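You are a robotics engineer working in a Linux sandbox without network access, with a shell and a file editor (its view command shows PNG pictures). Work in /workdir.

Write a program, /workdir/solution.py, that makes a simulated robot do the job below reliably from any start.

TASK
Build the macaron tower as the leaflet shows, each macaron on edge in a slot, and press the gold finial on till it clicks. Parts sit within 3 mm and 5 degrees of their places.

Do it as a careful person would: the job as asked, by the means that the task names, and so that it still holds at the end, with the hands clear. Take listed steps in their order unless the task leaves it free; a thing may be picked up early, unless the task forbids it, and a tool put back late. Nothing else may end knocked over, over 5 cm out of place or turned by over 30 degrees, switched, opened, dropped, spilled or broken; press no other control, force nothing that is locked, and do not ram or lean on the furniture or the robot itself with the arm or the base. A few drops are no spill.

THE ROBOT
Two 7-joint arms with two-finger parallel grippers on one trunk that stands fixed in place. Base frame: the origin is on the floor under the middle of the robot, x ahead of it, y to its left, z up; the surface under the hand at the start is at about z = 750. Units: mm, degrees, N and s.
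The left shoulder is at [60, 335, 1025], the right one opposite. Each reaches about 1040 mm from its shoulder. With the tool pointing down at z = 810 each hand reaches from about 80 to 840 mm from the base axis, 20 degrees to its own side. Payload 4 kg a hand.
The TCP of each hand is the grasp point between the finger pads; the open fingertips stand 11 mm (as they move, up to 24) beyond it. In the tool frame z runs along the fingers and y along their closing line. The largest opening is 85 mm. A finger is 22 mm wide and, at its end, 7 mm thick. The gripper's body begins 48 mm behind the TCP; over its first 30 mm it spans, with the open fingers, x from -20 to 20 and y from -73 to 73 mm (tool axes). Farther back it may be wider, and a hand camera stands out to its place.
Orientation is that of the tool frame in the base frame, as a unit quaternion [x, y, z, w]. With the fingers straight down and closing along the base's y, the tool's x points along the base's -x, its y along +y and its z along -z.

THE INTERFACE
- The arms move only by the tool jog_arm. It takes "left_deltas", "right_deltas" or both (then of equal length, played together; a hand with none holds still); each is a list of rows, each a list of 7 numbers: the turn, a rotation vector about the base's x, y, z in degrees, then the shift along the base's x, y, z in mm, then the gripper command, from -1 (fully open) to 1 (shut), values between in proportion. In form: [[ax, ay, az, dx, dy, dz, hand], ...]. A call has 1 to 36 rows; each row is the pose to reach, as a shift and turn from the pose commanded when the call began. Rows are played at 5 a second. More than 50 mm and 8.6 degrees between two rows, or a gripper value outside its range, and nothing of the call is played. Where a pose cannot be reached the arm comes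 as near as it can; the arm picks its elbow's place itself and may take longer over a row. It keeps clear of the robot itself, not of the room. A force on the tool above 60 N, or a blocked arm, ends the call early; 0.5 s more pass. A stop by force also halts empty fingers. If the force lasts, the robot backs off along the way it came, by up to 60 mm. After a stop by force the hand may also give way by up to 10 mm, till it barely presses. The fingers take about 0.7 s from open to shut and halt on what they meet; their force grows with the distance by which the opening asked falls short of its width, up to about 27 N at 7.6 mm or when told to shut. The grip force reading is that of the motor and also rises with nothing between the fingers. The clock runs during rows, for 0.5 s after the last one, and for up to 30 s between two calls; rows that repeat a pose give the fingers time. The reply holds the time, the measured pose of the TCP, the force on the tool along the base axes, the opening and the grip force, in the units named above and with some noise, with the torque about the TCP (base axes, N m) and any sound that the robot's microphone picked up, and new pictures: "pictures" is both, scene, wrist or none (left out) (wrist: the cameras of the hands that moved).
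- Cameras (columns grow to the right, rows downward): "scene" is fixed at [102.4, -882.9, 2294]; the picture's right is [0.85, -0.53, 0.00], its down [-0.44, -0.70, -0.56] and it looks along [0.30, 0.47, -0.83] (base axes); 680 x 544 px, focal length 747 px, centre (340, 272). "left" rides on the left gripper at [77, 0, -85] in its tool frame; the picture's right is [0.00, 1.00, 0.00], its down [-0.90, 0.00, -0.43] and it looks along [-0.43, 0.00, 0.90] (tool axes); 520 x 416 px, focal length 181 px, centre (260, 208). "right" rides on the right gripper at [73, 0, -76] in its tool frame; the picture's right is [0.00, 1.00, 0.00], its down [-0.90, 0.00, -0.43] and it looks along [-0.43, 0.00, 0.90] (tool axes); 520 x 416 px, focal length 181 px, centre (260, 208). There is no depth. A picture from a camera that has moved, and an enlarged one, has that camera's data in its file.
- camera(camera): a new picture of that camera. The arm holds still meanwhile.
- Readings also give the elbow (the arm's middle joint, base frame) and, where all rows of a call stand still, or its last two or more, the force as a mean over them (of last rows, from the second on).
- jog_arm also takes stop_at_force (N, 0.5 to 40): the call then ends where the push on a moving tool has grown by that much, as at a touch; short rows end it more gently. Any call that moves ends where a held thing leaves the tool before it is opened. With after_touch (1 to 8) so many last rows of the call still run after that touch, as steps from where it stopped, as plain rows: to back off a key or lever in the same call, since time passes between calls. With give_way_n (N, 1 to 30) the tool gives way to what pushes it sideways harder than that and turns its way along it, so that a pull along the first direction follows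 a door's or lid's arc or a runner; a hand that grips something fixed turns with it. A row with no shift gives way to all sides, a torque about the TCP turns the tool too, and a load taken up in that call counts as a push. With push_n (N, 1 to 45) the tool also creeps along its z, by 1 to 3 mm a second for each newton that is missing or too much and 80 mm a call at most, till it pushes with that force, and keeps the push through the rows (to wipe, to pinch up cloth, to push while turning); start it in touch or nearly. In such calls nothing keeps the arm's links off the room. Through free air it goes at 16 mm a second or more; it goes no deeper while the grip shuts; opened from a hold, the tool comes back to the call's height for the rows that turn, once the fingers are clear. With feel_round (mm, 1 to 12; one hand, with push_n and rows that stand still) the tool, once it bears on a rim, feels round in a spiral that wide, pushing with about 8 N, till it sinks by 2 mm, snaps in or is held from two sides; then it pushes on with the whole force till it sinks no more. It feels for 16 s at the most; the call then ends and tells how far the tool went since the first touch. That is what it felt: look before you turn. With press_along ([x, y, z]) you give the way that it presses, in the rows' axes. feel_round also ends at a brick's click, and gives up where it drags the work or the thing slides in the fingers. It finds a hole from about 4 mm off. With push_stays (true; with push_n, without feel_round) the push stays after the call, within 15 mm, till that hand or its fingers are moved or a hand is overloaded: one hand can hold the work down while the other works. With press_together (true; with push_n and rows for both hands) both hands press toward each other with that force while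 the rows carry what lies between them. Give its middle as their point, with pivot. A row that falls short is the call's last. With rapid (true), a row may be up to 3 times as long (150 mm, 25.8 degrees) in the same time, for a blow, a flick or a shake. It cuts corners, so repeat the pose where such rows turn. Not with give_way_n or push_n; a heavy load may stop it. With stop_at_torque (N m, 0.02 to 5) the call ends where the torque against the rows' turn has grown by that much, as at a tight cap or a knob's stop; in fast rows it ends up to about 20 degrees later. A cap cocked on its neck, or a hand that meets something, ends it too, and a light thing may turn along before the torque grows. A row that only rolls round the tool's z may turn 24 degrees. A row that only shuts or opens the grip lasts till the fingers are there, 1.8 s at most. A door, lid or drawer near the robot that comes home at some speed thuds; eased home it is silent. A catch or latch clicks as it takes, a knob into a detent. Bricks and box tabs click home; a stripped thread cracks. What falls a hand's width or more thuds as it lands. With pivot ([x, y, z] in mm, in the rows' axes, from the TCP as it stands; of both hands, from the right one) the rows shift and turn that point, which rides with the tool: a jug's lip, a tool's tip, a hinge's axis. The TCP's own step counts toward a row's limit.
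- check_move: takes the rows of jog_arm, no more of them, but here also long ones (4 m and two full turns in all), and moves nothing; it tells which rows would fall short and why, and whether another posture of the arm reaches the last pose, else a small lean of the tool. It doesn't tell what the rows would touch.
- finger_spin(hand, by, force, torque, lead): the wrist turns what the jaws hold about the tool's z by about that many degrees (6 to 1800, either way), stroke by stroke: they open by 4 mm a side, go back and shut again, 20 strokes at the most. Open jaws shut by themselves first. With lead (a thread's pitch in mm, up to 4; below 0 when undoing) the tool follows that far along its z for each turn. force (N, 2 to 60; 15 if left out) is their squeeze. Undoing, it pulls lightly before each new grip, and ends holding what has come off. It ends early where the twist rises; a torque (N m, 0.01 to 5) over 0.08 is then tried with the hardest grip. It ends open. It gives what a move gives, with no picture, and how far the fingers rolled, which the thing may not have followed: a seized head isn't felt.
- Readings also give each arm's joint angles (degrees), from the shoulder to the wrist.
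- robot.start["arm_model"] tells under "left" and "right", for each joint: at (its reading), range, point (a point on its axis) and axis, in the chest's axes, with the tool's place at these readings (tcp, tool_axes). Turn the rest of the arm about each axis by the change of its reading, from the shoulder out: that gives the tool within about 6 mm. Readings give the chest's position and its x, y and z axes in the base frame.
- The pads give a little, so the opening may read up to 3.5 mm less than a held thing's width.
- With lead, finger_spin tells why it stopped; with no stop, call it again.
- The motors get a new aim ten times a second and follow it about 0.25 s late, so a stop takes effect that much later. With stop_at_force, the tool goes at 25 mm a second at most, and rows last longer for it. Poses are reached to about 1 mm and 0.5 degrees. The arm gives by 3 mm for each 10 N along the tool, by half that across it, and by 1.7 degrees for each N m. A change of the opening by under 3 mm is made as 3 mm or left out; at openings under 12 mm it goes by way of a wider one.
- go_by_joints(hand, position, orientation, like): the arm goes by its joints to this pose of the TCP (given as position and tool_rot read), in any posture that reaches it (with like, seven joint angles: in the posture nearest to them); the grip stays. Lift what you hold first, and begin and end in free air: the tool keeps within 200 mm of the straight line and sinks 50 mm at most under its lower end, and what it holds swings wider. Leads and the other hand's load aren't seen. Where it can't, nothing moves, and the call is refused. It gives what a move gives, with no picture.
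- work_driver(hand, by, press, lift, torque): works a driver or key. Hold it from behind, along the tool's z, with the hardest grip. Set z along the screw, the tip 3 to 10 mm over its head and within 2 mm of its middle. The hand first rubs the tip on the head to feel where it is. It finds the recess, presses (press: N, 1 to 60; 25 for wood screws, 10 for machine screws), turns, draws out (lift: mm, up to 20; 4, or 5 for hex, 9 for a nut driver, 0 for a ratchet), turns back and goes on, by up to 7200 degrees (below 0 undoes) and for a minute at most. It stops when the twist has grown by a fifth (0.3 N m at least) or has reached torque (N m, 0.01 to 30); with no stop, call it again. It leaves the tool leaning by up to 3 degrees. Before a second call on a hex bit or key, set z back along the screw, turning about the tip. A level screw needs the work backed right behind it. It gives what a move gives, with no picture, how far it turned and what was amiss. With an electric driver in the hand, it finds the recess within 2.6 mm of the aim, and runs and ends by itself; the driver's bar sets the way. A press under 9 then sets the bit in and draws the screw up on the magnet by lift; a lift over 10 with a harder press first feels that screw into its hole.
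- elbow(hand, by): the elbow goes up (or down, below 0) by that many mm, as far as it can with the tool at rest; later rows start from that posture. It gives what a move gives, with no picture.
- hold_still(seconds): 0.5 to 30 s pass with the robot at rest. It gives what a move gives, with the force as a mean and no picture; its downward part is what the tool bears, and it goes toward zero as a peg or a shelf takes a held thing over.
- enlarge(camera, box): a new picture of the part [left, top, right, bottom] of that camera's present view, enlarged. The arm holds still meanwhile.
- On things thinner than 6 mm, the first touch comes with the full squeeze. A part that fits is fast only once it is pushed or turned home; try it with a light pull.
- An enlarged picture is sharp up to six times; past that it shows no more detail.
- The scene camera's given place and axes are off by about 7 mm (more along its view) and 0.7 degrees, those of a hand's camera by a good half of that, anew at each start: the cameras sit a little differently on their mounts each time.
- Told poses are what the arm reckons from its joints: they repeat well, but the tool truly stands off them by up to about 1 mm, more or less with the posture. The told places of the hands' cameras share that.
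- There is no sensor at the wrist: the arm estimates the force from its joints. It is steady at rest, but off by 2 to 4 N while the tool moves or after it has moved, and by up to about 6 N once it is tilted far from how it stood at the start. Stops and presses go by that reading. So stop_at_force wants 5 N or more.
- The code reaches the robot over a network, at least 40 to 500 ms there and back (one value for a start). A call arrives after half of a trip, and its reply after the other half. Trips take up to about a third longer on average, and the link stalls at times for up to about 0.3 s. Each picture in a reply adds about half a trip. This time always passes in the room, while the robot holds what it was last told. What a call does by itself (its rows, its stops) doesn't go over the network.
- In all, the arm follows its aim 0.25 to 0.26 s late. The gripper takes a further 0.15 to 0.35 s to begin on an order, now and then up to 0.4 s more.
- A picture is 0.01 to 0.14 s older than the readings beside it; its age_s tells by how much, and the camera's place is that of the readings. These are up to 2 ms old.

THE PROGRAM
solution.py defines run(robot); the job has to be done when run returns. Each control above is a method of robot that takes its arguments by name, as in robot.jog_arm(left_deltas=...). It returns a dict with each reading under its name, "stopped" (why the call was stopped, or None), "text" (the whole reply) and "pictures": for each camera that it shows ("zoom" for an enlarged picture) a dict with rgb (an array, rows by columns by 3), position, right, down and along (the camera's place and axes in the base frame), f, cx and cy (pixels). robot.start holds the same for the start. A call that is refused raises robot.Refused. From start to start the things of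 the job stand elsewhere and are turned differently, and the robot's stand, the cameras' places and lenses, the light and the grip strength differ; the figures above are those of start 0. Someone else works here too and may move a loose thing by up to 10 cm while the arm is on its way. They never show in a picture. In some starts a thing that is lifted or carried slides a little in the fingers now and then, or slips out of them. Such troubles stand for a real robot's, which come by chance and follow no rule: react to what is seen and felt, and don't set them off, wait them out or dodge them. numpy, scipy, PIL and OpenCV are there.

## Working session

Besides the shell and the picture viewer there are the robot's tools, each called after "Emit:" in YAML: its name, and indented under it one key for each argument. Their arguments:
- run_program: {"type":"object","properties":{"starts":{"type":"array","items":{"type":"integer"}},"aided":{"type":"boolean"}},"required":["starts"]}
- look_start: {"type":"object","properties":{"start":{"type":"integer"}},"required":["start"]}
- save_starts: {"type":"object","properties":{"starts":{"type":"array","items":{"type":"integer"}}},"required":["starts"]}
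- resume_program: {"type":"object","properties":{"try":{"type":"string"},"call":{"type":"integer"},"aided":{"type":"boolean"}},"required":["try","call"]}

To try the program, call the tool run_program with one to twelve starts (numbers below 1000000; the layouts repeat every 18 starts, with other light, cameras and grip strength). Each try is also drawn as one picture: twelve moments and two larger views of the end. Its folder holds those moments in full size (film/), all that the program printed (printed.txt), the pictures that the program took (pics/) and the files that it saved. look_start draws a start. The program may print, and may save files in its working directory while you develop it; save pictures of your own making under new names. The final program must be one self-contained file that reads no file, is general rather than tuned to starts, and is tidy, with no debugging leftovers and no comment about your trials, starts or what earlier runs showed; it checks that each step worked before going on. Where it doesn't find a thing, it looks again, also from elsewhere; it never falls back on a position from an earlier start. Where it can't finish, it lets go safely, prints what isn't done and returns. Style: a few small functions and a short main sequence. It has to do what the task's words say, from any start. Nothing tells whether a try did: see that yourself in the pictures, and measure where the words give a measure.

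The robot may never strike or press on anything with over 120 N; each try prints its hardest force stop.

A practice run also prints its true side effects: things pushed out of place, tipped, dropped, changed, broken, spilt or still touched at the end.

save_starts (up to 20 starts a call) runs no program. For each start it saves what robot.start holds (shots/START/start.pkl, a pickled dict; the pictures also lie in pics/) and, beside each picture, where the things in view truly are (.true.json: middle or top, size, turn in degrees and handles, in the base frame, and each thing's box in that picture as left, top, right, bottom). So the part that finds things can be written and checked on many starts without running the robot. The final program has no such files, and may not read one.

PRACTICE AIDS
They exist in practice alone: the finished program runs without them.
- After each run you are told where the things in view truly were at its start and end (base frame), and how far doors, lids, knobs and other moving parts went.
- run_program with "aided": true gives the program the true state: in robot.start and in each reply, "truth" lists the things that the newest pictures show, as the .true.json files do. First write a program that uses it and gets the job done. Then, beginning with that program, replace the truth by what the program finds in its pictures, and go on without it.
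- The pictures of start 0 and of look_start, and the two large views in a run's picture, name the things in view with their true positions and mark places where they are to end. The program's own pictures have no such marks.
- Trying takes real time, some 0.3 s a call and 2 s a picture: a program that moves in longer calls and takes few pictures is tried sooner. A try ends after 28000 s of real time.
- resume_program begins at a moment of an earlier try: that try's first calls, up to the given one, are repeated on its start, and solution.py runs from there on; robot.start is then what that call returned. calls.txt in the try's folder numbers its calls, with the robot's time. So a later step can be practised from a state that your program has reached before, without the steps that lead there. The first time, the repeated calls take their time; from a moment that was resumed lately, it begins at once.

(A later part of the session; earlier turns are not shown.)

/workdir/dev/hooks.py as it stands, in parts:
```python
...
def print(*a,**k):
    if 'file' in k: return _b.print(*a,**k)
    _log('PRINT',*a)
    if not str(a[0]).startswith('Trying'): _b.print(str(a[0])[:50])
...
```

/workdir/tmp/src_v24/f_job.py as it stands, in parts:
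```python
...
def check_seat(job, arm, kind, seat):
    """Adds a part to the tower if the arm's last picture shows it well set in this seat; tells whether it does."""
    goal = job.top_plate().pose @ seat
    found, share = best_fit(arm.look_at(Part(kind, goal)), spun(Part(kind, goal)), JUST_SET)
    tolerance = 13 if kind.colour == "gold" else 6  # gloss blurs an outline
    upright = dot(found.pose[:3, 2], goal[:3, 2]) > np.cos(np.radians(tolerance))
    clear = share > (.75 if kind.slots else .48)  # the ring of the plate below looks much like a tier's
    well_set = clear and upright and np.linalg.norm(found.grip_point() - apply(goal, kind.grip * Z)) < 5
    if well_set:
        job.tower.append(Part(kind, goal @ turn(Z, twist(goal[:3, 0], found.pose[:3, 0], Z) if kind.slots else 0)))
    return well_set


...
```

```bash
cd /workdir && cat src/c_seeing.py src/d_arm.py
```

```text
# ---------------------------------------------------------------- seeing

# A fit's leeway along and about the axes: of the tool for a held part, else of the robot's base.
AT_REST, TUMBLED = (10, 10, .1, .1, .1, 15), (10, 10, 15, 20, 20, 20)
JUST_SET, IN_HAND, BY_THE_PEG = (2, 2, 1, 3, 3, 4), (3, .3, 3, 1, 8, 1), (3, .3, 3, 3, 8, 10)


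def ramp(value, low, high):
    return np.clip((value - low) / (high - low), 0, 1)


def yellowness(warm, green):
    return ramp(green - .06 * warm, .015, .05)


# How much a pixel looks like each thing, by its brightness and its red-blue and green-magenta tints (table: 1, 0, 0).
LOOKS = {
    "purple": lambda light, warm, green: ramp(-green, .08, .28) * ramp(-warm, -.1, .05),
    "teal": lambda light, warm, green: ramp(-warm, .1, .4) * ramp(green, .05, .15),
    "white": lambda light, warm, green: (ramp(warm * light, .04, .085) * ramp(-warm, -.36, -.22)
                                         * ramp(-abs(green), -.09, -.05)),
    "gold": lambda light, warm, green: ramp(warm * np.sqrt(light), .1, .4) * yellowness(warm, green),
    "gilt": lambda light, warm, green: ramp(warm * np.sqrt(light), .1, .5) * (.6 + .4 * yellowness(warm, green)),
    "wood": lambda light, warm, green: ramp(warm, .2, .4) * ramp(-abs(green - .03), -.11, -.05),
    "ring": lambda light, warm, green: ramp(warm, 0, .6),
    "wall": lambda light, warm, green: 4 * np.log(light),
}


class View:
    """A hand camera's picture. The mount's error and the table's colour are taken out; hidden bodies are masked."""

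    def __init__(self, picture, eye, grey, hidden):
        axes = Rotation.from_matrix(np.c_[picture["right"], picture["down"], picture["along"]]).as_matrix()
        self.pose = frame(axes, picture["position"]) @ eye
        self.focal, self.centre = picture["f"], np.array([picture["cx"], picture["cy"]])
        self.rgb = cv2.GaussianBlur(np.float32(picture["rgb"]), (0, 0), 1) / grey
        self.maps = {"clear": np.ones(self.rgb.shape[:2], np.float32)}
        for body in hidden:
            cv2.fillConvexPoly(self.maps["clear"], cv2.convexHull(np.int32(self.project(body))), 0)

    def depth(self, points):
        return np.maximum((points - self.pose[:3, 3]) @ self.pose[:3, 2], 5)

    def project(self, points):
        sideways = (points - self.pose[:3, 3]) @ self.pose[:3, :2]
        return self.centre + self.focal * sideways / self.depth(points)[..., None]

    def behind(self, point, height):
        """Where the line of sight through a point comes to this height."""
        camera = self.pose[:3, 3]
        return camera + (point - camera) * (height - camera[2]) / (point[2] - camera[2])

    def sample(self, name, pixels):
        if name not in self.maps:
            red, green, blue = np.moveaxis(self.rgb, -1, 0)
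            light = (red + green + blue) / 3 + .05
            self.maps[name] = LOOKS[name](light, (red - blue) / light, (green - (red + blue) / 2) / light)
        return map_coordinates(self.maps[name], [pixels[..., 1] - .5, pixels[..., 0] - .5], order=1)


def silhouette(view, kind, pose):
    """Points and tangents along a part's outline as this view sees it, in the part's frame."""
    shadows = [np.float32(view.project(apply(pose, body))) for body in kind.solids]
    hulls = [cv2.convexHull(shadow, returnPoints=False)[:, 0] for shadow in shadows]
    found = []
    for body, shadow, hull in zip(kind.solids, shadows, hulls):
        loop = np.r_[hull, hull[0]]
        run = np.r_[0, np.cumsum(np.linalg.norm(np.diff(shadow[loop], axis=0), axis=1))]
        stops = np.arange(0, run[-1], 2 * view.focal / view.depth(pose[:3, 3]))
        points, ahead = (np.stack([np.interp(stops + d, run, c) for c in body[loop].T], 1) for d in (0, .1))
        for point, next_point, pixel in zip(points, ahead, view.project(apply(pose, points))):
            if all(s is shadow or cv2.pointPolygonTest(s[h], tuple(pixel), True) < -3 for s, h in zip(shadows, hulls)):
                found.append((point, unit(next_point - point)))
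    return np.array(found).reshape(-1, 2, 3).transpose(1, 0, 2)


def lines(view, kind, pose):
    """What shows where a part is: (look, pattern across the line, its half width, points, tangents) for each line."""
    if kind.slots:
        ring = circle(kind.ring, 0, 160)
        found = [("ring", "ridge", 2.6, ring, unit(np.cross(Z, ring)))]
        crests = np.vstack([np.linspace((-9, y, WALL), (9, y, WALL), 6) for y in (-16.3, 16.3)])
        filling = np.array([(-7, 0, 38.7), (0, 0, 40), (7, 0, 38.7)])
        for slot, held in zip(slot_frames(kind), kind.slots):
            *sign, points = (held.colour, "groove", 4, filling) if held else ("wall", "ridge", 1.6, crests)
            found.append((*sign, apply(slot, points), np.tile(slot[:3, 0], (len(points), 1))))
        return found
    look = "gilt" if kind.colour == "gold" else kind.colour  # at its outline, gold takes on the tints around it
    found = [(look, "edge", .8, *silhouette(view, kind, pose))]
    if kind in MACARONS:
        filling = circle(20, 0, 72)
        facing = dot(unit(filling), unit(apply(inverse(pose), view.pose[:3, 3]) - filling)) > .35
        found.append((kind.colour, "groove", 4, filling[facing], unit(np.cross(Z, filling[facing]))))
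    return found


def match(view, kind, pose, reach):
    """Searches across the part's lines. Gives their points, the pixels found, the normals (mm a pixel) and the hits."""
    found, steps = [], np.linspace(-reach, reach, 41)
    for look, pattern, half, points, tangents in lines(view, kind, pose):
        pixels = view.project(apply(pose, points))
        normals = unit(view.project(apply(pose, points + tangents)) - pixels) @ [[0, -1], [1, 0]]
        scale = view.focal / view.depth(apply(pose, points))[:, None]
        def across(name, by):
            return view.sample(name, pixels[:, None] + ((steps + by) * scale)[..., None] * normals[:, None])
        before, middle, after = across(look, -half), across(look, 0), across(look, half)
        response = {"edge": before - after, "ridge": middle - np.maximum(before, after),
                    "groove": np.minimum(before, after) - middle}[pattern]
        best = np.argmax(response * (1 - .4 * (steps / reach) ** 2), 1)
        peak = response[np.arange(len(best)), best]
        weight = np.maximum(response - .5 * peak[:, None], 1e-9) * (abs(steps - steps[best, None]) < half + .3)
        pixels = pixels + (weight @ steps / weight.sum(1))[:, None] * scale * normals
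        seen = across("clear", 0)[:, 10:31].min(1) > .5
        found.append([column[seen] for column in (points, pixels, normals / scale, peak > .12)])
    return [np.concatenate(column) for column in zip(*found)]


def misses(view, pose, matched):
    """How far the lines' points lie off what was found, in mm."""
    points, pixels, normals, hits = matched
    return dot(view.project(apply(pose, points)) - pixels, normals)[hits]


def agreement(view, kind, pose):
    """The share of the part's lines that the picture bears out."""
    matched = match(view, kind, pose, 2)
    return np.sum(abs(misses(view, pose, matched)) < .8) / max(len(matched[0]), 30)


def solve(errors, guess, spreads, tolerance):
    """A robust Gauss-Newton step on parameters that are expected within these spreads of zero."""
    error = errors(guess)
    slopes = np.stack([(errors(guess + .01 * e) - error) / .01 for e in np.eye(len(guess))], 1)
    prior, step = 1 / np.square(spreads), np.zeros(len(guess))
    for _ in range(8):
        weighted = slopes.T / (1 + ((error + slopes @ step) / tolerance) ** 2)
        step = -np.linalg.solve(weighted @ slopes + np.diag(prior), weighted @ error + prior * guess)
    return guess + step


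def fit(view, kind, pose, spreads, axes=np.eye(4)):
    """Fits a part near this pose; spreads is its leeway along and about the axes. Gives the pose and its agreement."""
    def posed(by):
        return axes @ nudged(inverse(axes) @ pose @ shift(kind.grip * Z), by) @ shift(-kind.grip * Z)
    by = np.zeros(6)
    for reach in (9, 7, 5, 3, 2):
        matched = match(view, kind, posed(by), reach)
        by = solve(lambda b: misses(view, posed(b), matched), by, spreads, reach / 5)
    return posed(by), agreement(view, kind, posed(by))


def from_above(view, look, height, cell=2):
    """A look as a map of the level plane at this height, with the places of its cells."""
    places = np.stack(np.meshgrid(*[np.arange(*span, cell) for span in AREA], [height], indexing="ij"), -1)[:, :, 0]
    pixels = view.project(places)
    return np.float32(view.sample(look, pixels) * view.sample("clear", pixels)), places


def blobs(view, colour):
    """Places where something of this colour and about a macaron's size may be, the likeliest first."""
    chart, places = from_above(view, colour, TABLE + 28)
    chart = cv2.GaussianBlur(chart, (0, 0), 4.5) - cv2.GaussianBlur(chart, (0, 0), 14)
    peaks = (chart == maximum_filter(chart, 17)) & (chart > .2)
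    return places[peaks][np.argsort(-chart[peaks])]


def find_racks(view):
    """The outlines of the wooden racks, or of as much of them as is in view."""
    chart, places = from_above(view, "wood", TABLE + RACK)
    contours, _ = cv2.findContours(np.uint8(chart > .5), cv2.RETR_EXTERNAL, cv2.CHAIN_APPROX_SIMPLE)
    hulls = [cv2.convexHull(contour)[:, 0] for contour in contours]
    return [places[hull[:, 1], hull[:, 0]] for hull in hulls if cv2.contourArea(hull) > 1200]


def stands_out(view, part):
    """Whether the part is in full view and its colour ends at its outline."""
    outline = view.project(apply(part.pose, silhouette(view, part.kind, part.pose)[0]))
    inside, outside = (view.sample(part.kind.colour, outline + by * (outline - outline.mean(0))) for by in (-.4, .3))
    return view.sample("clear", outline).mean() > .9 and np.mean(inside - outside) > .4


def likeliest_ring(view, kind, height):
    chart, places = from_above(view, "ring", height)
    ridges = np.minimum(cv2.morphologyEx(chart, cv2.MORPH_TOPHAT, np.ones((5, 5))), .15)
    radii = 2 * np.hypot(*np.mgrid[-56:57, -56:57])
    pattern = np.exp(-((radii - kind.ring) / 3) ** 2) - .5 * np.exp(-((abs(radii - kind.ring) - 8) / 3) ** 2)
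    votes = cv2.filter2D(ridges, -1, np.float32(pattern), borderType=cv2.BORDER_CONSTANT)
    return places[np.unravel_index(votes.argmax(), votes.shape)]


def best_fit(view, guesses, spreads):
    """Fits each guessed part and gives the one that agrees best, with its share."""
    fits = [(guess.kind, *fit(view, guess.kind, guess.pose, spreads)) for guess in guesses]
    kind, pose, share = max(fits, key=lambda found: found[2])
    return Part(kind, pose), share


def spun(part):
    """Guesses for a part: a plate's ring fits at any turn, so its slots are looked for all round."""
    steps = 18 // len(part.kind.slots) if part.kind.slots else 0
    return [Part(part.kind, part.pose @ turn(Z, 10 * step)) for step in sorted(range(-steps, steps + 1), key=abs)]


def locate(view, guesses, leeway=AT_REST, aslant=False):
    """The best fit of a part at rest; or, where that is poor and aslant is set, of one that lies on something."""
    part, share = best_fit(view, guesses, leeway)
    if aslant and share < (.75 if part.kind.slots else .6):
        tumbled, better = best_fit(view, guesses, TUMBLED)
        in_view = view.sample("clear", view.project(tumbled.bodies()[0])).mean() > .75
        at_hand = TABLE + 8 < tumbled.grip_point()[2] < TABLE + 220
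        other_plate = tumbled.kind.slots and tumbled.pose[2, 2] > np.cos(np.radians(3))  # fits too, at another height
        if better > max(share + .15, .6) and at_hand and in_view and not other_plate:
            return tumbled, better
    return part, share


# ---------------------------------------------------------------- the arms

IDLE, GENTLE = .4, 1.1  # grip forces: the most that empty fingers read, and enough to hold a macaron


def pointing(position, heading, lean=0):
    """A tool pose that points down, then leans toward its camera, which lies toward the heading."""
    return shift(np.asarray(position, float)) @ turn(Z, heading) @ turn(Y, -np.asarray(lean)) @ turn(X, 180)


def seen_end_on(kind, ways, angle=25):
    """Whether, at these tool poses in its frame, the camera looks too nearly along a gold part to tell its tilt."""
    return (kind.colour == "gold") & (abs(ways[..., 2, :3] @ unit(np.array([-77, 0, 100]))) > np.cos(np.radians(angle)))


class Arm:
    def __init__(self, robot, side):
        self.robot, self.side = robot, side
        self.mirror = np.array([1, 1 if side == "left" else -1, 1])
        self.model, self.chest = robot.start["arm_model"][side], np.array(robot.start["chest position"])
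        root, shoulder, _, elbow, _, wrist, _ = np.array(self.model["point"])
        self.shoulder = np.r_[root[:2], shoulder[2]] + self.chest
        self.links = np.linalg.norm([elbow - shoulder, wrist - elbow, self.model["tcp"] - wrist], axis=1)
        self.eye, self.grey = np.eye(4), None  # the camera's error on its mount, and the table's colour in it
        self.held = None  # a part, with its pose in the tool frame
        self.opening, self.clicked = 85, False
        self.read(robot.start)

    def read(self, reply):
        axes = Rotation.from_quat(reply[f"{self.side}_tool_rot"]).as_matrix()
        self.pose = frame(axes, reply[f"{self.side}_position"])
        self.gap, self.squeeze = reply[f"{self.side}_finger_gap"], reply[f"{self.side}_grip_force"]
        self.stopped = reply.get("stopped") or ""
        self.clicked |= any(sound in str(reply.get("heard")) for sound in ("click", "snap"))

    def is_at(self, pose):
        return np.linalg.norm(offset(self.pose, pose)) < 3

    def wrist(self, poses):
        return poses[..., :3, 3] - self.links[2] * poses[..., :3, 2]

    def joints(self, poses):
        """The joint angles for these tool poses with the elbow straight up, away from the wall."""
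        upper, fore, _ = self.links
        _, closing, tool = np.moveaxis(poses[..., :3, :3] * self.mirror[:, None] * self.mirror, -1, 0)
        span = (self.wrist(poses) - self.shoulder) * self.mirror
        reach, ahead = np.linalg.norm(span, axis=-1, keepdims=True), unit(span)
        cosine = np.clip((upper ** 2 + reach ** 2 - fore ** 2) / (2 * upper * reach), -.9999, .9999)
        hinge = unit(np.cross(Z, ahead))
        arm = cosine * ahead + np.sqrt(1 - cosine ** 2) * np.cross(ahead, hinge)
        forearm = unit(span - upper * arm)
        knuckle = unit(np.cross(forearm, tool))
        return np.stack([twist(hinge, Y, Z), twist(Z, arm, hinge), 0 * reach[..., 0], twist(arm, forearm, hinge),
                         twist(hinge, knuckle, forearm), twist(forearm, tool, knuckle),
                         twist(knuckle, -closing, tool)], -1)

    def pose_at(self, joints):
        pose = frame(np.transpose(self.model["tool_axes"]), self.model["tcp"])
        for point, axis, by in list(zip(self.model["point"], self.model["axis"], joints - self.model["at"]))[::-1]:
            pose = shift(point) @ turn(axis, by) @ shift(-np.array(point)) @ pose
        return shift(self.chest) @ pose

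    def strain(self, poses):
        """How near these poses bring the arm to its limits: under 1 at ease, infinite beyond them."""
        used = abs(self.joints(poses) - [0, 45, 0, 80, 0, 64, 0]) / [70, 55, 1, 56, 140, 46, 160]
        inboard = self.wrist(poses) @ (Y * self.mirror) < (450 if self.side == "left" else 620)
        return np.where((used.max(-1) < 1) & inboard, np.sum(used ** 6, -1) + .1 * np.sum(used ** 2, -1), np.inf)

    def within_reach(self, pose):
        """The pose, drawn toward the shoulder if the arm would be stretched."""
        span = self.wrist(pose) - self.shoulder
        excess = np.hypot(*span[:2]) - np.sqrt(max((sum(self.links[:2]) - 28) ** 2 - span[2] ** 2, 0))
        return shift(-max(excess, 0) * unit(span * [1, 1, 0])) @ pose

    def jog(self, pose, step=30, **options):
        """Goes straight to the pose; tells whether a touch that was asked for ended the move."""
        way = offset(self.pose, pose)
        count = int(min(34, 1 + max(np.linalg.norm(way[:3]) / step, np.linalg.norm(way[3:]) / 6)))
        return self.play([share * way for share in [*np.arange(1, count + 1) / count, 1]], **options)

    def play(self, nudges, **options):
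        rows = np.array([[*by[3:], *by[:3], 1 - 2 * self.opening / 85] for by in nudges])
        return self.order(self.robot.jog_arm, **{f"{self.side}_deltas": rows.tolist()}, **options)

    def order(self, control, **arguments):
        """Calls a control and watches over the held part; tells whether a touch that was asked for ended the call."""
        self.read(control(**arguments))
        slipped = "left the tool" in self.stopped
        if self.held and (slipped or self.squeeze < IDLE):
            self.squeeze = self.mean_squeeze()
            self.check_grip()
        if self.stopped and (self.held if slipped else "stop_at_force" not in arguments):
            raise Trouble(self.stopped)
        return bool(self.stopped)

    def rise(self, height):
        if self.pose[2, 3] < height - 3:
            self.jog(self.within_reach(raised(self.pose, height)))

    def swing(self, pose, splits=2):
        """Goes to the pose by the joints; where that is refused, in shorter stages."""
        joints = self.joints(pose)
        try:
            self.order(self.robot.go_by_joints, hand=self.side, position=pose[:3, 3].tolist(), like=joints.tolist(),
                       orientation=Rotation.from_matrix(pose[:3, :3]).as_quat().tolist())
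        except self.robot.Refused:
            if splits:
                self.swing(self.pose_at((self.joints(self.pose) + joints) / 2), splits - 1)
                self.swing(pose, splits - 1)
            else:
                self.jog(pose)

    def travel(self, pose, height):
        """Goes to the pose from above, crossing the table no lower than this height."""
        self.rise(height)
        self.swing(self.within_reach(raised(pose, height)))
        if not self.is_at(pose):
            self.jog(pose)

    def stay(self, rows, **options):
        self.play(np.zeros((rows, 6)), **options)

    def fingers(self, opening):
        self.opening = opening
        self.stay(2)

    def mean_squeeze(self):
        return np.mean([self.robot.hold_still(seconds=.5)[f"{self.side}_grip_force"] for _ in range(4)])

    def grip(self, kind, width):
        """Shuts on a part; tells whether it is between the fingers. The jaws would crush a macaron that is over
        a millimetre wider than asked, so they come at it again and again until they only just hold it."""
        if kind not in MACARONS:
            self.fingers(width - 9)
            return self.squeeze > 5 and abs(self.gap - width) < 4.5
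        opening = width - .7
        for _ in range(16):
            self.fingers(opening + 3.5)
            self.fingers(opening)
            too_tight = self.stopped or self.squeeze > 6
            if not too_tight and self.mean_squeeze() > GENTLE:
                return True
            opening += .4 if too_tight else -.2
        return False

    def check_grip(self):
        """Makes sure that the held part is still there and measures how it sits; tells whether much as before."""
        kind, before, share = self.held.kind, self.held.pose, 0
        pose = self.pose @ before
        if not seen_end_on(kind, inverse(before)):
            self.look()
            view = self.look_at(Part(kind, pose), masked=False)
            found, share = fit(view, kind, pose, BY_THE_PEG if kind.slots else IN_HAND, self.pose)
            slide = offset(pose @ shift(kind.grip * Z), found @ shift(kind.grip * Z))
            if share > max(agreement(view, kind, pose) + .05, .4) and (kind is not COLUMN or np.linalg.norm(slide) > 3):
                self.held.pose = inverse(self.pose) @ found
        if self.squeeze < IDLE and (share < .5 or kind not in MACARONS):
            self.held = None
            raise Trouble(f"the {kind.name} slipped out of the fingers")
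        return np.linalg.norm(offset(before, self.held.pose)[3:]) < 10

    def view(self, picture, masked=True):
        hidden = [apply(self.pose, box(*sides)) for sides in hand_boxes(self.gap, self.gap)[:6]]
        hidden.append(apply(self.pose, box((-40, 24), (-45, 45), (-75, -45))))
        if self.held and masked:
            hidden += [apply(self.pose, body) for body in self.held.bodies()]
        return View(picture, self.eye, self.grey, hidden)

    def look(self):
        self.picture = self.robot.camera(camera=self.side)["pictures"][self.side]
        return self.view(self.picture)

    def look_at(self, part, masked=True):
        """An enlarged view of the place of a part; look() comes first."""
        wide, size = self.view(self.picture), np.array(self.picture["rgb"].shape[1::-1])
        pixels, margin = wide.project(np.vstack(part.bodies())), 20 * wide.focal / wide.depth(part.pose[:3, 3])
        low, high = np.clip([pixels.min(0) - margin, pixels.max(0) + margin], 0, size)
        half = size / 2 * np.clip(max((high - low) / size), 1 / 6, .98)
        middle = np.clip((low + high) / 2, half, size - half)
        corners = [int(round(value)) for value in (*middle - half, *middle + half)]
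        return self.view(self.robot.enlarge(camera=self.side, box=corners)["pictures"]["zoom"], masked)
```

```bash
cd /workdir && cat src/e_plan.py; cat dev/hooks.py | head -80; cat dev/sum.py
```

```text
# ---------------------------------------------------------------- planning

SLACK = 14  # how much wider than a part the fingers open
DEEPEST = 10  # how far at most they reach past its grip point


class Relief:
    """The height of everything on the table, to the millimetre. The base comes first among the parts.
    The wall is taken to stand just left of them all, and the leaflet to lean away from just behind them."""
    CORNER = np.array([100, -900])

    def __init__(self, parts, racks, rack_slots):
        self.heights = np.full((1200, 1800), TABLE, np.float32)
        bodies = [body for part in parts for body in part.bodies()]
        behind, self.wall = self.cells(np.array([bodies[0][:, 0].max(), max(np.vstack(bodies)[:, 1].max() + 20, 515)]))
        for slot in rack_slots + [part.pose @ slot for part in parts for slot in slot_frames(part.kind)]:
            bodies += [apply(slot, box(*sides)) for sides in SLOT_WALLS]
        layers = [(top, body[body[:, 2] > top - 5.1]) for body in bodies + racks
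                  for top in np.arange(body[:, 2].max(), body[:, 2].min() - .1, -5)]
        for top, points in sorted(layers, key=lambda layer: layer[0]):
            cv2.fillConvexPoly(self.heights, cv2.convexHull(self.cells(points)[:, ::-1].copy()), top)
        self.heights = cv2.dilate(self.heights, cv2.getStructuringElement(cv2.MORPH_ELLIPSE, (5, 5)))
        rows = np.arange(len(self.heights), dtype=np.float32)[:, None]
        foot = np.maximum(maximum_filter(np.max(rows * (self.heights > TABLE), 0), 200), behind) + 20
        self.heights = np.maximum(self.heights, TABLE + 1.7 * (rows - foot))
        self.heights[:, self.wall:] = 2000

    def cells(self, points):
        return np.int32(np.clip(np.rint(points[..., :2] - self.CORNER), 0, np.array(self.heights.shape) - 1))

    def widen(self, margin):
        self.heights[:, :self.wall] = cv2.dilate(self.heights[:, :self.wall], np.ones((2 * margin + 1,) * 2))

    def headroom(self, poses, width, load=()):
        """How far the hand, opening from this width, could sink from each pose before it or its load touches."""
        boxes = zip(hand_boxes(width + 10, width + SLACK), [4, 4, 8, 8, 16, 16, 22, 18, 36])
        hand = np.vstack([*(box(*sides, spacing) for sides, spacing in boxes), *load])
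        points = hand @ np.swapaxes(poses[..., :3, :3], -1, -2) + poses[..., None, :3, 3]
        return np.min(points[..., 2] - self.heights[tuple(np.moveaxis(self.cells(points), -1, 0))], -1)

    def free_spot(self, radius):
        """The clear spot nearest to where both hands work with ease."""
        spots = box((400, 700), (-420, 420), (TABLE, TABLE), 10)
        room = cv2.distanceTransform(np.uint8(self.heights < TABLE + 1), cv2.DIST_L2, 3)[tuple(self.cells(spots).T)]
        return spots[np.argmin(np.linalg.norm(spots[:, :2] - [450, 0], axis=1) + 20 * np.maximum(radius - room, 0))]


@dataclass
class Plan:
    cost: float
    arm: Arm = None
    part: Part = None
    grasp: np.ndarray = None  # the tool in the part's frame
    width: float = 0
    seat: int = 0


def grasps(part):
    """Ways to take a part, the better sort first: tool poses in its frame (fingertips at its axis), and the width."""
    kind, spins = part.kind, turn(Z, np.arange(0, 360, 5))
    across = (spins[::2, None] @ turn(Y, np.arange(0, 360, 5))).reshape(-1, 4, 4), kind.grip, kind.width
    endwise = np.r_[spins @ turn(X, 90), spins @ turn(X, -90)], 0 if kind in MACARONS else kind.length / 2, kind.length
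    sorts = [endwise, across] if kind in MACARONS else [across] if kind.slots else [across, endwise]
    for turns, middle, width in sorts:
        rise = (part.pose @ turns)[:, 2]
        usable = (abs(rise[:, 1]) < min(abs(rise[:, 1]).min() + .06, .6)) & (rise[:, 2] < -.45)
        yield shift(middle * Z) @ turns[usable] @ shift(-finger_tip(width) * Z), width


def effort(arm, tools):
    """The strain of working at these poses and of backing away from them, plus a dislike for leaning."""
    lean = np.degrees(np.arccos(np.clip(-tools[..., 2, 2], -1, 1)))
    steepest = np.where(tools[..., 2, 3] > TABLE + 90, 42, 65)  # a hand that leans far judges the tower's pegs badly
    strain = arm.strain(tools) + .3 * arm.strain(shift(60 * Z) @ tools)
    return strain + np.where(lean < steepest, (lean / 65) ** 2, np.inf)


def depth_left(relief, tools, width):
    """How much farther along its axis the open hand could go."""
    return (relief.headroom(tools, width) - 1.5) / np.maximum(-tools[..., 2, 2], .5)


def plan_move(arm, part, goals, relief):
    """The best grasp with which this arm can take the part and put it into one of the goal poses."""
    least = -2 if part.kind in MACARONS else 5.5
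    for rank, (ways, width) in enumerate(grasps(part)):
        costs = effort(arm, part.pose @ ways) + 6 * rank + 2 * seen_end_on(part.kind, ways, 31)
        ways, costs = ways[np.isfinite(costs)], costs[np.isfinite(costs)]
        depths = np.minimum(depth_left(relief, part.pose @ ways, width), DEEPEST)
        ways, costs, depths = ways[depths > least], costs[depths > least], depths[depths > least]
        costs = costs[:, None] + effort(arm, goals @ ways[:, None]) + .15 * (DEEPEST - depths[:, None])
        order = np.argsort(costs, axis=None)[:min(np.isfinite(costs).sum(), 3000)]
        for first in range(0, len(order), 250):
            way, goal = np.unravel_index(order[first:first + 250], costs.shape)
            releases = shift(part.kind.drop * Z) @ goals[goal] @ ways[way]
            depth = np.minimum(depths[way], depth_left(relief, releases, width))
            total = np.where(depth > least, costs[way, goal] + .15 * (depths[way] - depth), np.inf)
            best = total.argmin()
            if np.isfinite(total[best]):
                return Plan(total[best], arm, part, ways[way[best]] @ shift(depth[best] * Z), width)
    return Plan(np.inf)


def plan_carry(arm, pose, relief, ceiling):
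    """Stops by which the arm carries its part to the pose straight and low, where a slip does least harm; or none."""
    relief.widen(20)
    load = [*arm.held.bodies(), box((-60, 60), (-60, 60), (-360, -200), 30)]  # the wrist counts too
    for height in np.arange(TABLE + 110, ceiling, 15):
        start, end = raised(arm.pose, height), raised(pose, height)
        halfway = arm.pose_at((arm.joints(start) + arm.joints(end)) / 2)  # the wrist may have to turn the long way
        for stops in [start, end], [start, frame(halfway[:3, :3], (start + end)[:3, 3] / 2), end]:
            way = np.array([nudged(a, share * offset(a, b))
                            for a, b in zip(stops, stops[1:]) for share in np.linspace(0, 1, 30)])
            if np.isfinite(arm.strain(way)).all() and relief.headroom(way, arm.gap, load).min() > 20:
                return stops + [pose]
    return []


def plan_delivery(arm, goals, relief):
    """The index of the goal pose that this arm best gives the part it holds, or None."""
    tools = goals @ inverse(arm.held.pose)
    costs = effort(arm, tools)
    shortfall = np.maximum(-relief.headroom(tools, arm.gap), 0)
    costs = np.where(shortfall < arm.held.kind.drop + 2, costs + .5 * shortfall, np.inf)
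    return costs.argmin() if np.isfinite(costs.min()) else None




# ======== practice hooks ========
import sys as _sys, time as _time, pickle as _pickle, traceback as _tb, os as _os
np.set_printoptions(suppress=True,precision=1,linewidth=220)
_S={'n':0,'t':0,'truth':[],'robot':None,'fits':[],'pic':None}
def _log(*a):
    with open('log.txt','a') as f: print(f"{_S['t']:.0f}s #{_S['n']}",*a,file=f)
def _true(kind,p):
    T=[t for t in _S['truth'] if kind.name in t['name']]
    return min(T,key=lambda t:np.linalg.norm(np.array(t['centre'])-p)) if T else None
def _mid(kind,pose):
    z={'base':9.4,'large tier':14.4,'small tier':14.4,'column':26.5,'finial':29}.get(kind.name,0); return apply(pose,z*Z)
def _cmp(kind,pose):
    p=_mid(kind,pose); t=_true(kind,p); ax=pose[:3,2]
    s=f"{kind.name} {p} tilt {np.degrees(np.arccos(min(1,ax[2]))):.1f} az {np.degrees(np.arctan2(ax[1],ax[0])):.0f}"+(f" yaw {np.degrees(np.arctan2(pose[1,0],pose[0,0])):.1f}" if kind.slots else '')
    if t:
        s+=f" | err {p-t['centre']} tyaw {t['yaw']} ttilt {t['tilt']}"
        if kind.slots: m=360/len(kind.slots); s+=f" dyaw {(np.degrees(np.arctan2(pose[1,0],pose[0,0]))-t['yaw']+90+m/2)%m-m/2:.1f}"
    return s
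class _Robot:
    def __init__(s,r): s._r=r; s.start=r.start; s.Refused=r.Refused
    def __getattr__(s,name):
        def call(**k):
            _S['n']+=1
            try: r=getattr(s._r,name)(**k)
            except s.Refused as e: _log('REFUSED',name,e,{a:np.round(b) for a,b in k.items() if a in('position','like')}); raise
            _S['t']=r.get('t',_S['t'])
            if name in('camera','enlarge'):
                if name=='camera': _S['truth']=list(r.get('truth',[]))
                else: _S['truth']=_S['truth']+list(r.get('truth',[]))
            else:
                side=k.get('hand') or ('left' if 'left_deltas' in k else 'right')
                if name=='hold_still': return r
                extra={a:v for a,v in r.items() if not a.startswith(('left','right','chest')) and a not in('t','text','truth','pictures','stopped')}
                _log('   ',name[:3],side[0],np.array(r[side+'_position']),'F',r[side+'_wrist_force'],'gap',r[side+'_finger_gap'],r[side+'_grip_force'],'q',np.round(r[side+'_joint angles']).astype(int),'elb',int(r[side+'_elbow'][1]),k.get('stop_at_force',''),r['stopped'] or '',extra or '',[l for l in r['text'].split('\n') if any(w in l for w in('click','thud','sound','crack'))] or '')
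            return r
        return call
_view=Arm.view
def _view2(self,picture,masked=True):
    v=_view(self,picture,masked); v.src=dict(picture={k:x for k,x in picture.items() if k!='rgb'},eye=self.eye,grey=self.grey,tool=self.pose,gap=self.gap,side=self.side,n=_S['n'],held=self.held and (self.held.kind.name,self.held.pose),masked=masked); return v
Arm.view=_view2
_look=Arm.look
def _look2(self):
    v=_look(self); _S['fits'].append(dict(who='wide',caller=_sys._getframe(1).f_code.co_name,truth=list(_S['truth']),**v.src)); return v
Arm.look=_look2
_fit=fit
def fit(view,kind,pose,spreads,axes=np.eye(4)):
    out=_fit(view,kind,pose,spreads,axes); who=_sys._getframe(1).f_code.co_name
    if who not in('best_fit','<listcomp>'):
        d=offset(inverse(axes)@pose@shift(kind.grip*Z),inverse(axes)@out[0]@shift(kind.grip*Z))
        _log('FIT',who,f'{out[1]:.2f}',len(match(view,kind,out[0],2)[0]),'d',d,_cmp(kind,out[0]))
        _S['fits'].append(dict(who=who,kind=kind.name,guess=pose,pose=out[0],share=out[1],spreads=spreads,axes=axes,true=_true(kind,_mid(kind,out[0])),**view.src))
    return out
_best_fit=best_fit
def best_fit(view,guesses,spreads):
    part,share=_best_fit(view,guesses,spreads); _log('SEAT' if _sys._getframe(1).f_code.co_name=='check_seat' else 'SEE',f'{share:.2f}',len(match(view,part.kind,part.pose,2)[0]),_cmp(part.kind,part.pose))
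    _S['fits'].append(dict(who='see',kind=part.kind.name,guess=guesses[0].pose,pose=part.pose,share=share,spreads=spreads,axes=np.eye(4),true=_true(part.kind,_mid(part.kind,part.pose)),**view.src)); return part,share
def _wrap(name,show):
    f=globals()[name]
    def g(*a,**k):
        t=_time.process_time(); r=f(*a,**k); _log(name.upper(),show(r,*a),f'cpu {_time.process_time()-t:.1f}'); return r
    globals()[name]=g
def _tool(T): return f"lean {np.degrees(np.arccos(min(1,-T[2,2]))):.0f} camz {T[2,0]:.2f} head {np.degrees(np.arctan2(T[1,0],T[0,0])):.0f}"
_wrap('choose',lambda p,job,kind,seats:f"{kind.name} {p.arm.side} cost {p.cost:.2f} seat {p.seat} at {p.part.grip_point()} {_tool(p.part.pose@p.grasp)} width {p.width} depth {finger_tip(p.width)-(inverse(p.grasp)@np.r_[0,0,kind.grip,1])[2]:.1f}")
_wrap('plan_delivery',lambda i,arm,goals,relief:None if i is None else _tool(goals[i]@inverse(arm.held.pose)))
_wrap('plan_carry',lambda r,arm,pose,relief,c:f"{arm.held.kind.name[:6]} from {arm.pose[2,3]:.0f} "+(f"low {r[0][2,3]:.0f} {r[1][2,3]:.0f} stops {len(r)} turn {np.linalg.norm(offset(r[0],r[1])[3:]):.0f}" if r else 'HIGH')+f' safe {c:.0f}')
_wrap('calibrate',lambda b,job,arm:f"{offset(np.eye(4),arm.eye)} {_cmp(BASE,b.pose)}")
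_wrap('survey',lambda r,job:f"missing {[k.name for k in set(LEAFLET) if job.missing(k)]}")
_wrap('lower',lambda r,arm,tool,*a:f"short {r:.1f} off {offset(tool,arm.pose)}")
_solve=solve
def solve(errors,guess,spreads,tol):
    r=_solve(errors,guess,spreads,tol)
    if len(guess)==9 and tol==1: e=abs(errors(r)); _log('CALFIT',np.mean(e<1.5).round(2),np.mean(e<.5).round(2),len(e))
    return r
_init=Trouble.__init__
def _tinit(self,*a): _log('TROUBLE',*a); _init(self,*a)
Trouble.__init__=_tinit
_run=run
def run(robot):
"""summary of runs: python3 dev/sum.py 030"""
import sys,glob,re,collections
for d in sorted(sum([glob.glob(f'/workdir/runs/{a}*') for a in sys.argv[1:]],[]),key=lambda s:(s.split('_')[0],int(s.split('start')[1]))):
    L=open(d+'/log.txt').read().split('\n'); T=[re.sub(r'^\d+s ','',l).replace('TROUBLE ','').replace(' macaron','')[:60] for l in L if 'TROUBLE' in l]
    fm=max([float(m.group(2)) for l in L for m in [re.search(r'gap (2[2-6]\.\d) (\S+)',l)] if m and float(m.group(2))<12]+[0])
    print(d.split('/')[-1],L[-2].split(' ')[:2],'picks',sum('CHOOSE' in l for l in L),'lowers',sum('LOWER' in l for l in L),'refused',sum('REFUSED' in l for l in L),'Fmax',fm,T[:6],'CRASH' if any('Traceback' in l for l in L) else '')
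```

```bash
cd /workdir && python3 - <<'E'
import glob,re,numpy as np,collections
D=collections.defaultdict(list)
for d in glob.glob('runs/03[89]*')+glob.glob('runs/04[01]*'):
    for l in open(d+'/log.txt'):
        m=re.search(r'SEAT (\S+) (\d+) (\w+ ?\w*) \[.*?\] tilt (\S+) az (\S+)',l)
        if m and float(m.group(1))>.48:
            k=m.group(3).strip(); t=float(m.group(4))
            D[k].append((abs(t-90) if 'macaron' in k else t,float(m.group(1))))
for k,v in D.items():
    v=np.array(v); print(k,len(v),'tilt pct',np.percentile(v[:,0],[50,90,99,100]).round(1),'share',np.percentile(v[:,1],[0,1,10,50]).round(2))
E
cat dev/acc.py; ls runs | tail -5
```

```text
purple macaron 230 tilt pct [0.4 1.  1.3 3.5] share [0.65 0.67 0.74 0.86]
column 70 tilt pct [1.  1.8 4.7 7.9] share [0.67 0.71 0.84 0.99]
large tier 35 tilt pct [0.4 0.5 0.8 0.8] share [0.81 0.83 0.89 0.94]
teal macaron 160 tilt pct [0.4 1.  1.2 1.3] share [0.69 0.7  0.75 0.86]
small tier 39 tilt pct [0.7 1.7 4.2 4.2] share [0.63 0.64 0.84 0.92]
white macaron 129 tilt pct [0.6 1.6 3.  3.5] share [0.62 0.66 0.72 0.81]
finial 35 tilt pct [0.9 1.3 1.5 1.5] share [0.89 0.89 0.92 0.95]
"""final accuracy from the truth seen in the wide pictures"""
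import sys,glob,pickle,numpy as np
np.set_printoptions(suppress=True,precision=2)
rows=[];stack=[]
for d in sorted(sum([glob.glob(f'/workdir/runs/{a}*') for a in sys.argv[1:]],[])):
    W=[f for f in pickle.load(open(d+'/fits.pkl','rb')) if f['who']=='wide']
    last={}
    for f in W:
        for t in f['truth']:
            if 'tier' in t['name'] or 'base' in t['name']: last[t['name']]=t
        for col,pl,n,r,z in(('purple','tower base',5,70,784),('teal','large tier',4,54,848),('white','small tier',3,40,912)):
            if pl not in last: continue
            P=last[pl]
            for t in f['truth']:
                if col in t['name'] and abs(t['centre'][2]-z)<1.5 and any(u['name']==pl for u in f['truth']):
                    v=np.array(t['centre'][:2])-P['centre'][:2]; a=np.degrees(np.arctan2(v[1],v[0]))-(P['yaw']-90); k=round(a/(360/n)); a-=k*360/n
                    dy=(t['yaw']-(P['yaw']-90+k*360/n)+90)%180-90
                    if np.hypot(*v)<r+8: last[col,k%n]=(n,np.hypot(*v)-r,np.radians(a)*r,dy,t['tilt']-90,d[-11:])
    rows+=[v for k,v in last.items() if isinstance(k,tuple)]
    stack.append([np.hypot(*(np.array(last[p]['centre'][:2])-last['tower base']['centre'][:2])) for p in('large tier','small tier')])
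for n in(5,4,3):
    A=np.array([r[1:5] for r in rows if r[0]==n]); print(n,len(A),'mean',A.mean(0),'sd',A.std(0),'min',A.min(0),'max',A.max(0),'dist max',np.hypot(A[:,0],A[:,1]).max().round(1))
print([ (r[5],r[0],round(r[1],1),round(r[2],1)) for r in rows if np.hypot(r[1],r[2])>2.7]); print('tiers off axis',np.mean(stack,0),np.max(stack,0))
041_start77
041_start78
041_start85
041_start91
041_start99
```

```bash
cd /workdir && sed -i 's/tolerance = 13 if kind.colour == "gold" else 6  #/tolerance = 13 if kind.colour == "gold" else 5  #/' src/f_job.py && grep -n 'tolerance = 13' src/f_job.py && cp -r src tmp/src_v25 && dev/build.sh final && cp solution.py tmp/final_v25.py && grep -n -i -E 'truth|open\(|pickle|start [0-9]' solution.py; python3 -m pyflakes solution.py 2>&1 | head
```

```text
198:    tolerance = 13 if kind.colour == "gold" else 5  # gloss blurs an outline
1173 solution.py
python3.13: No module named pyflakes
```

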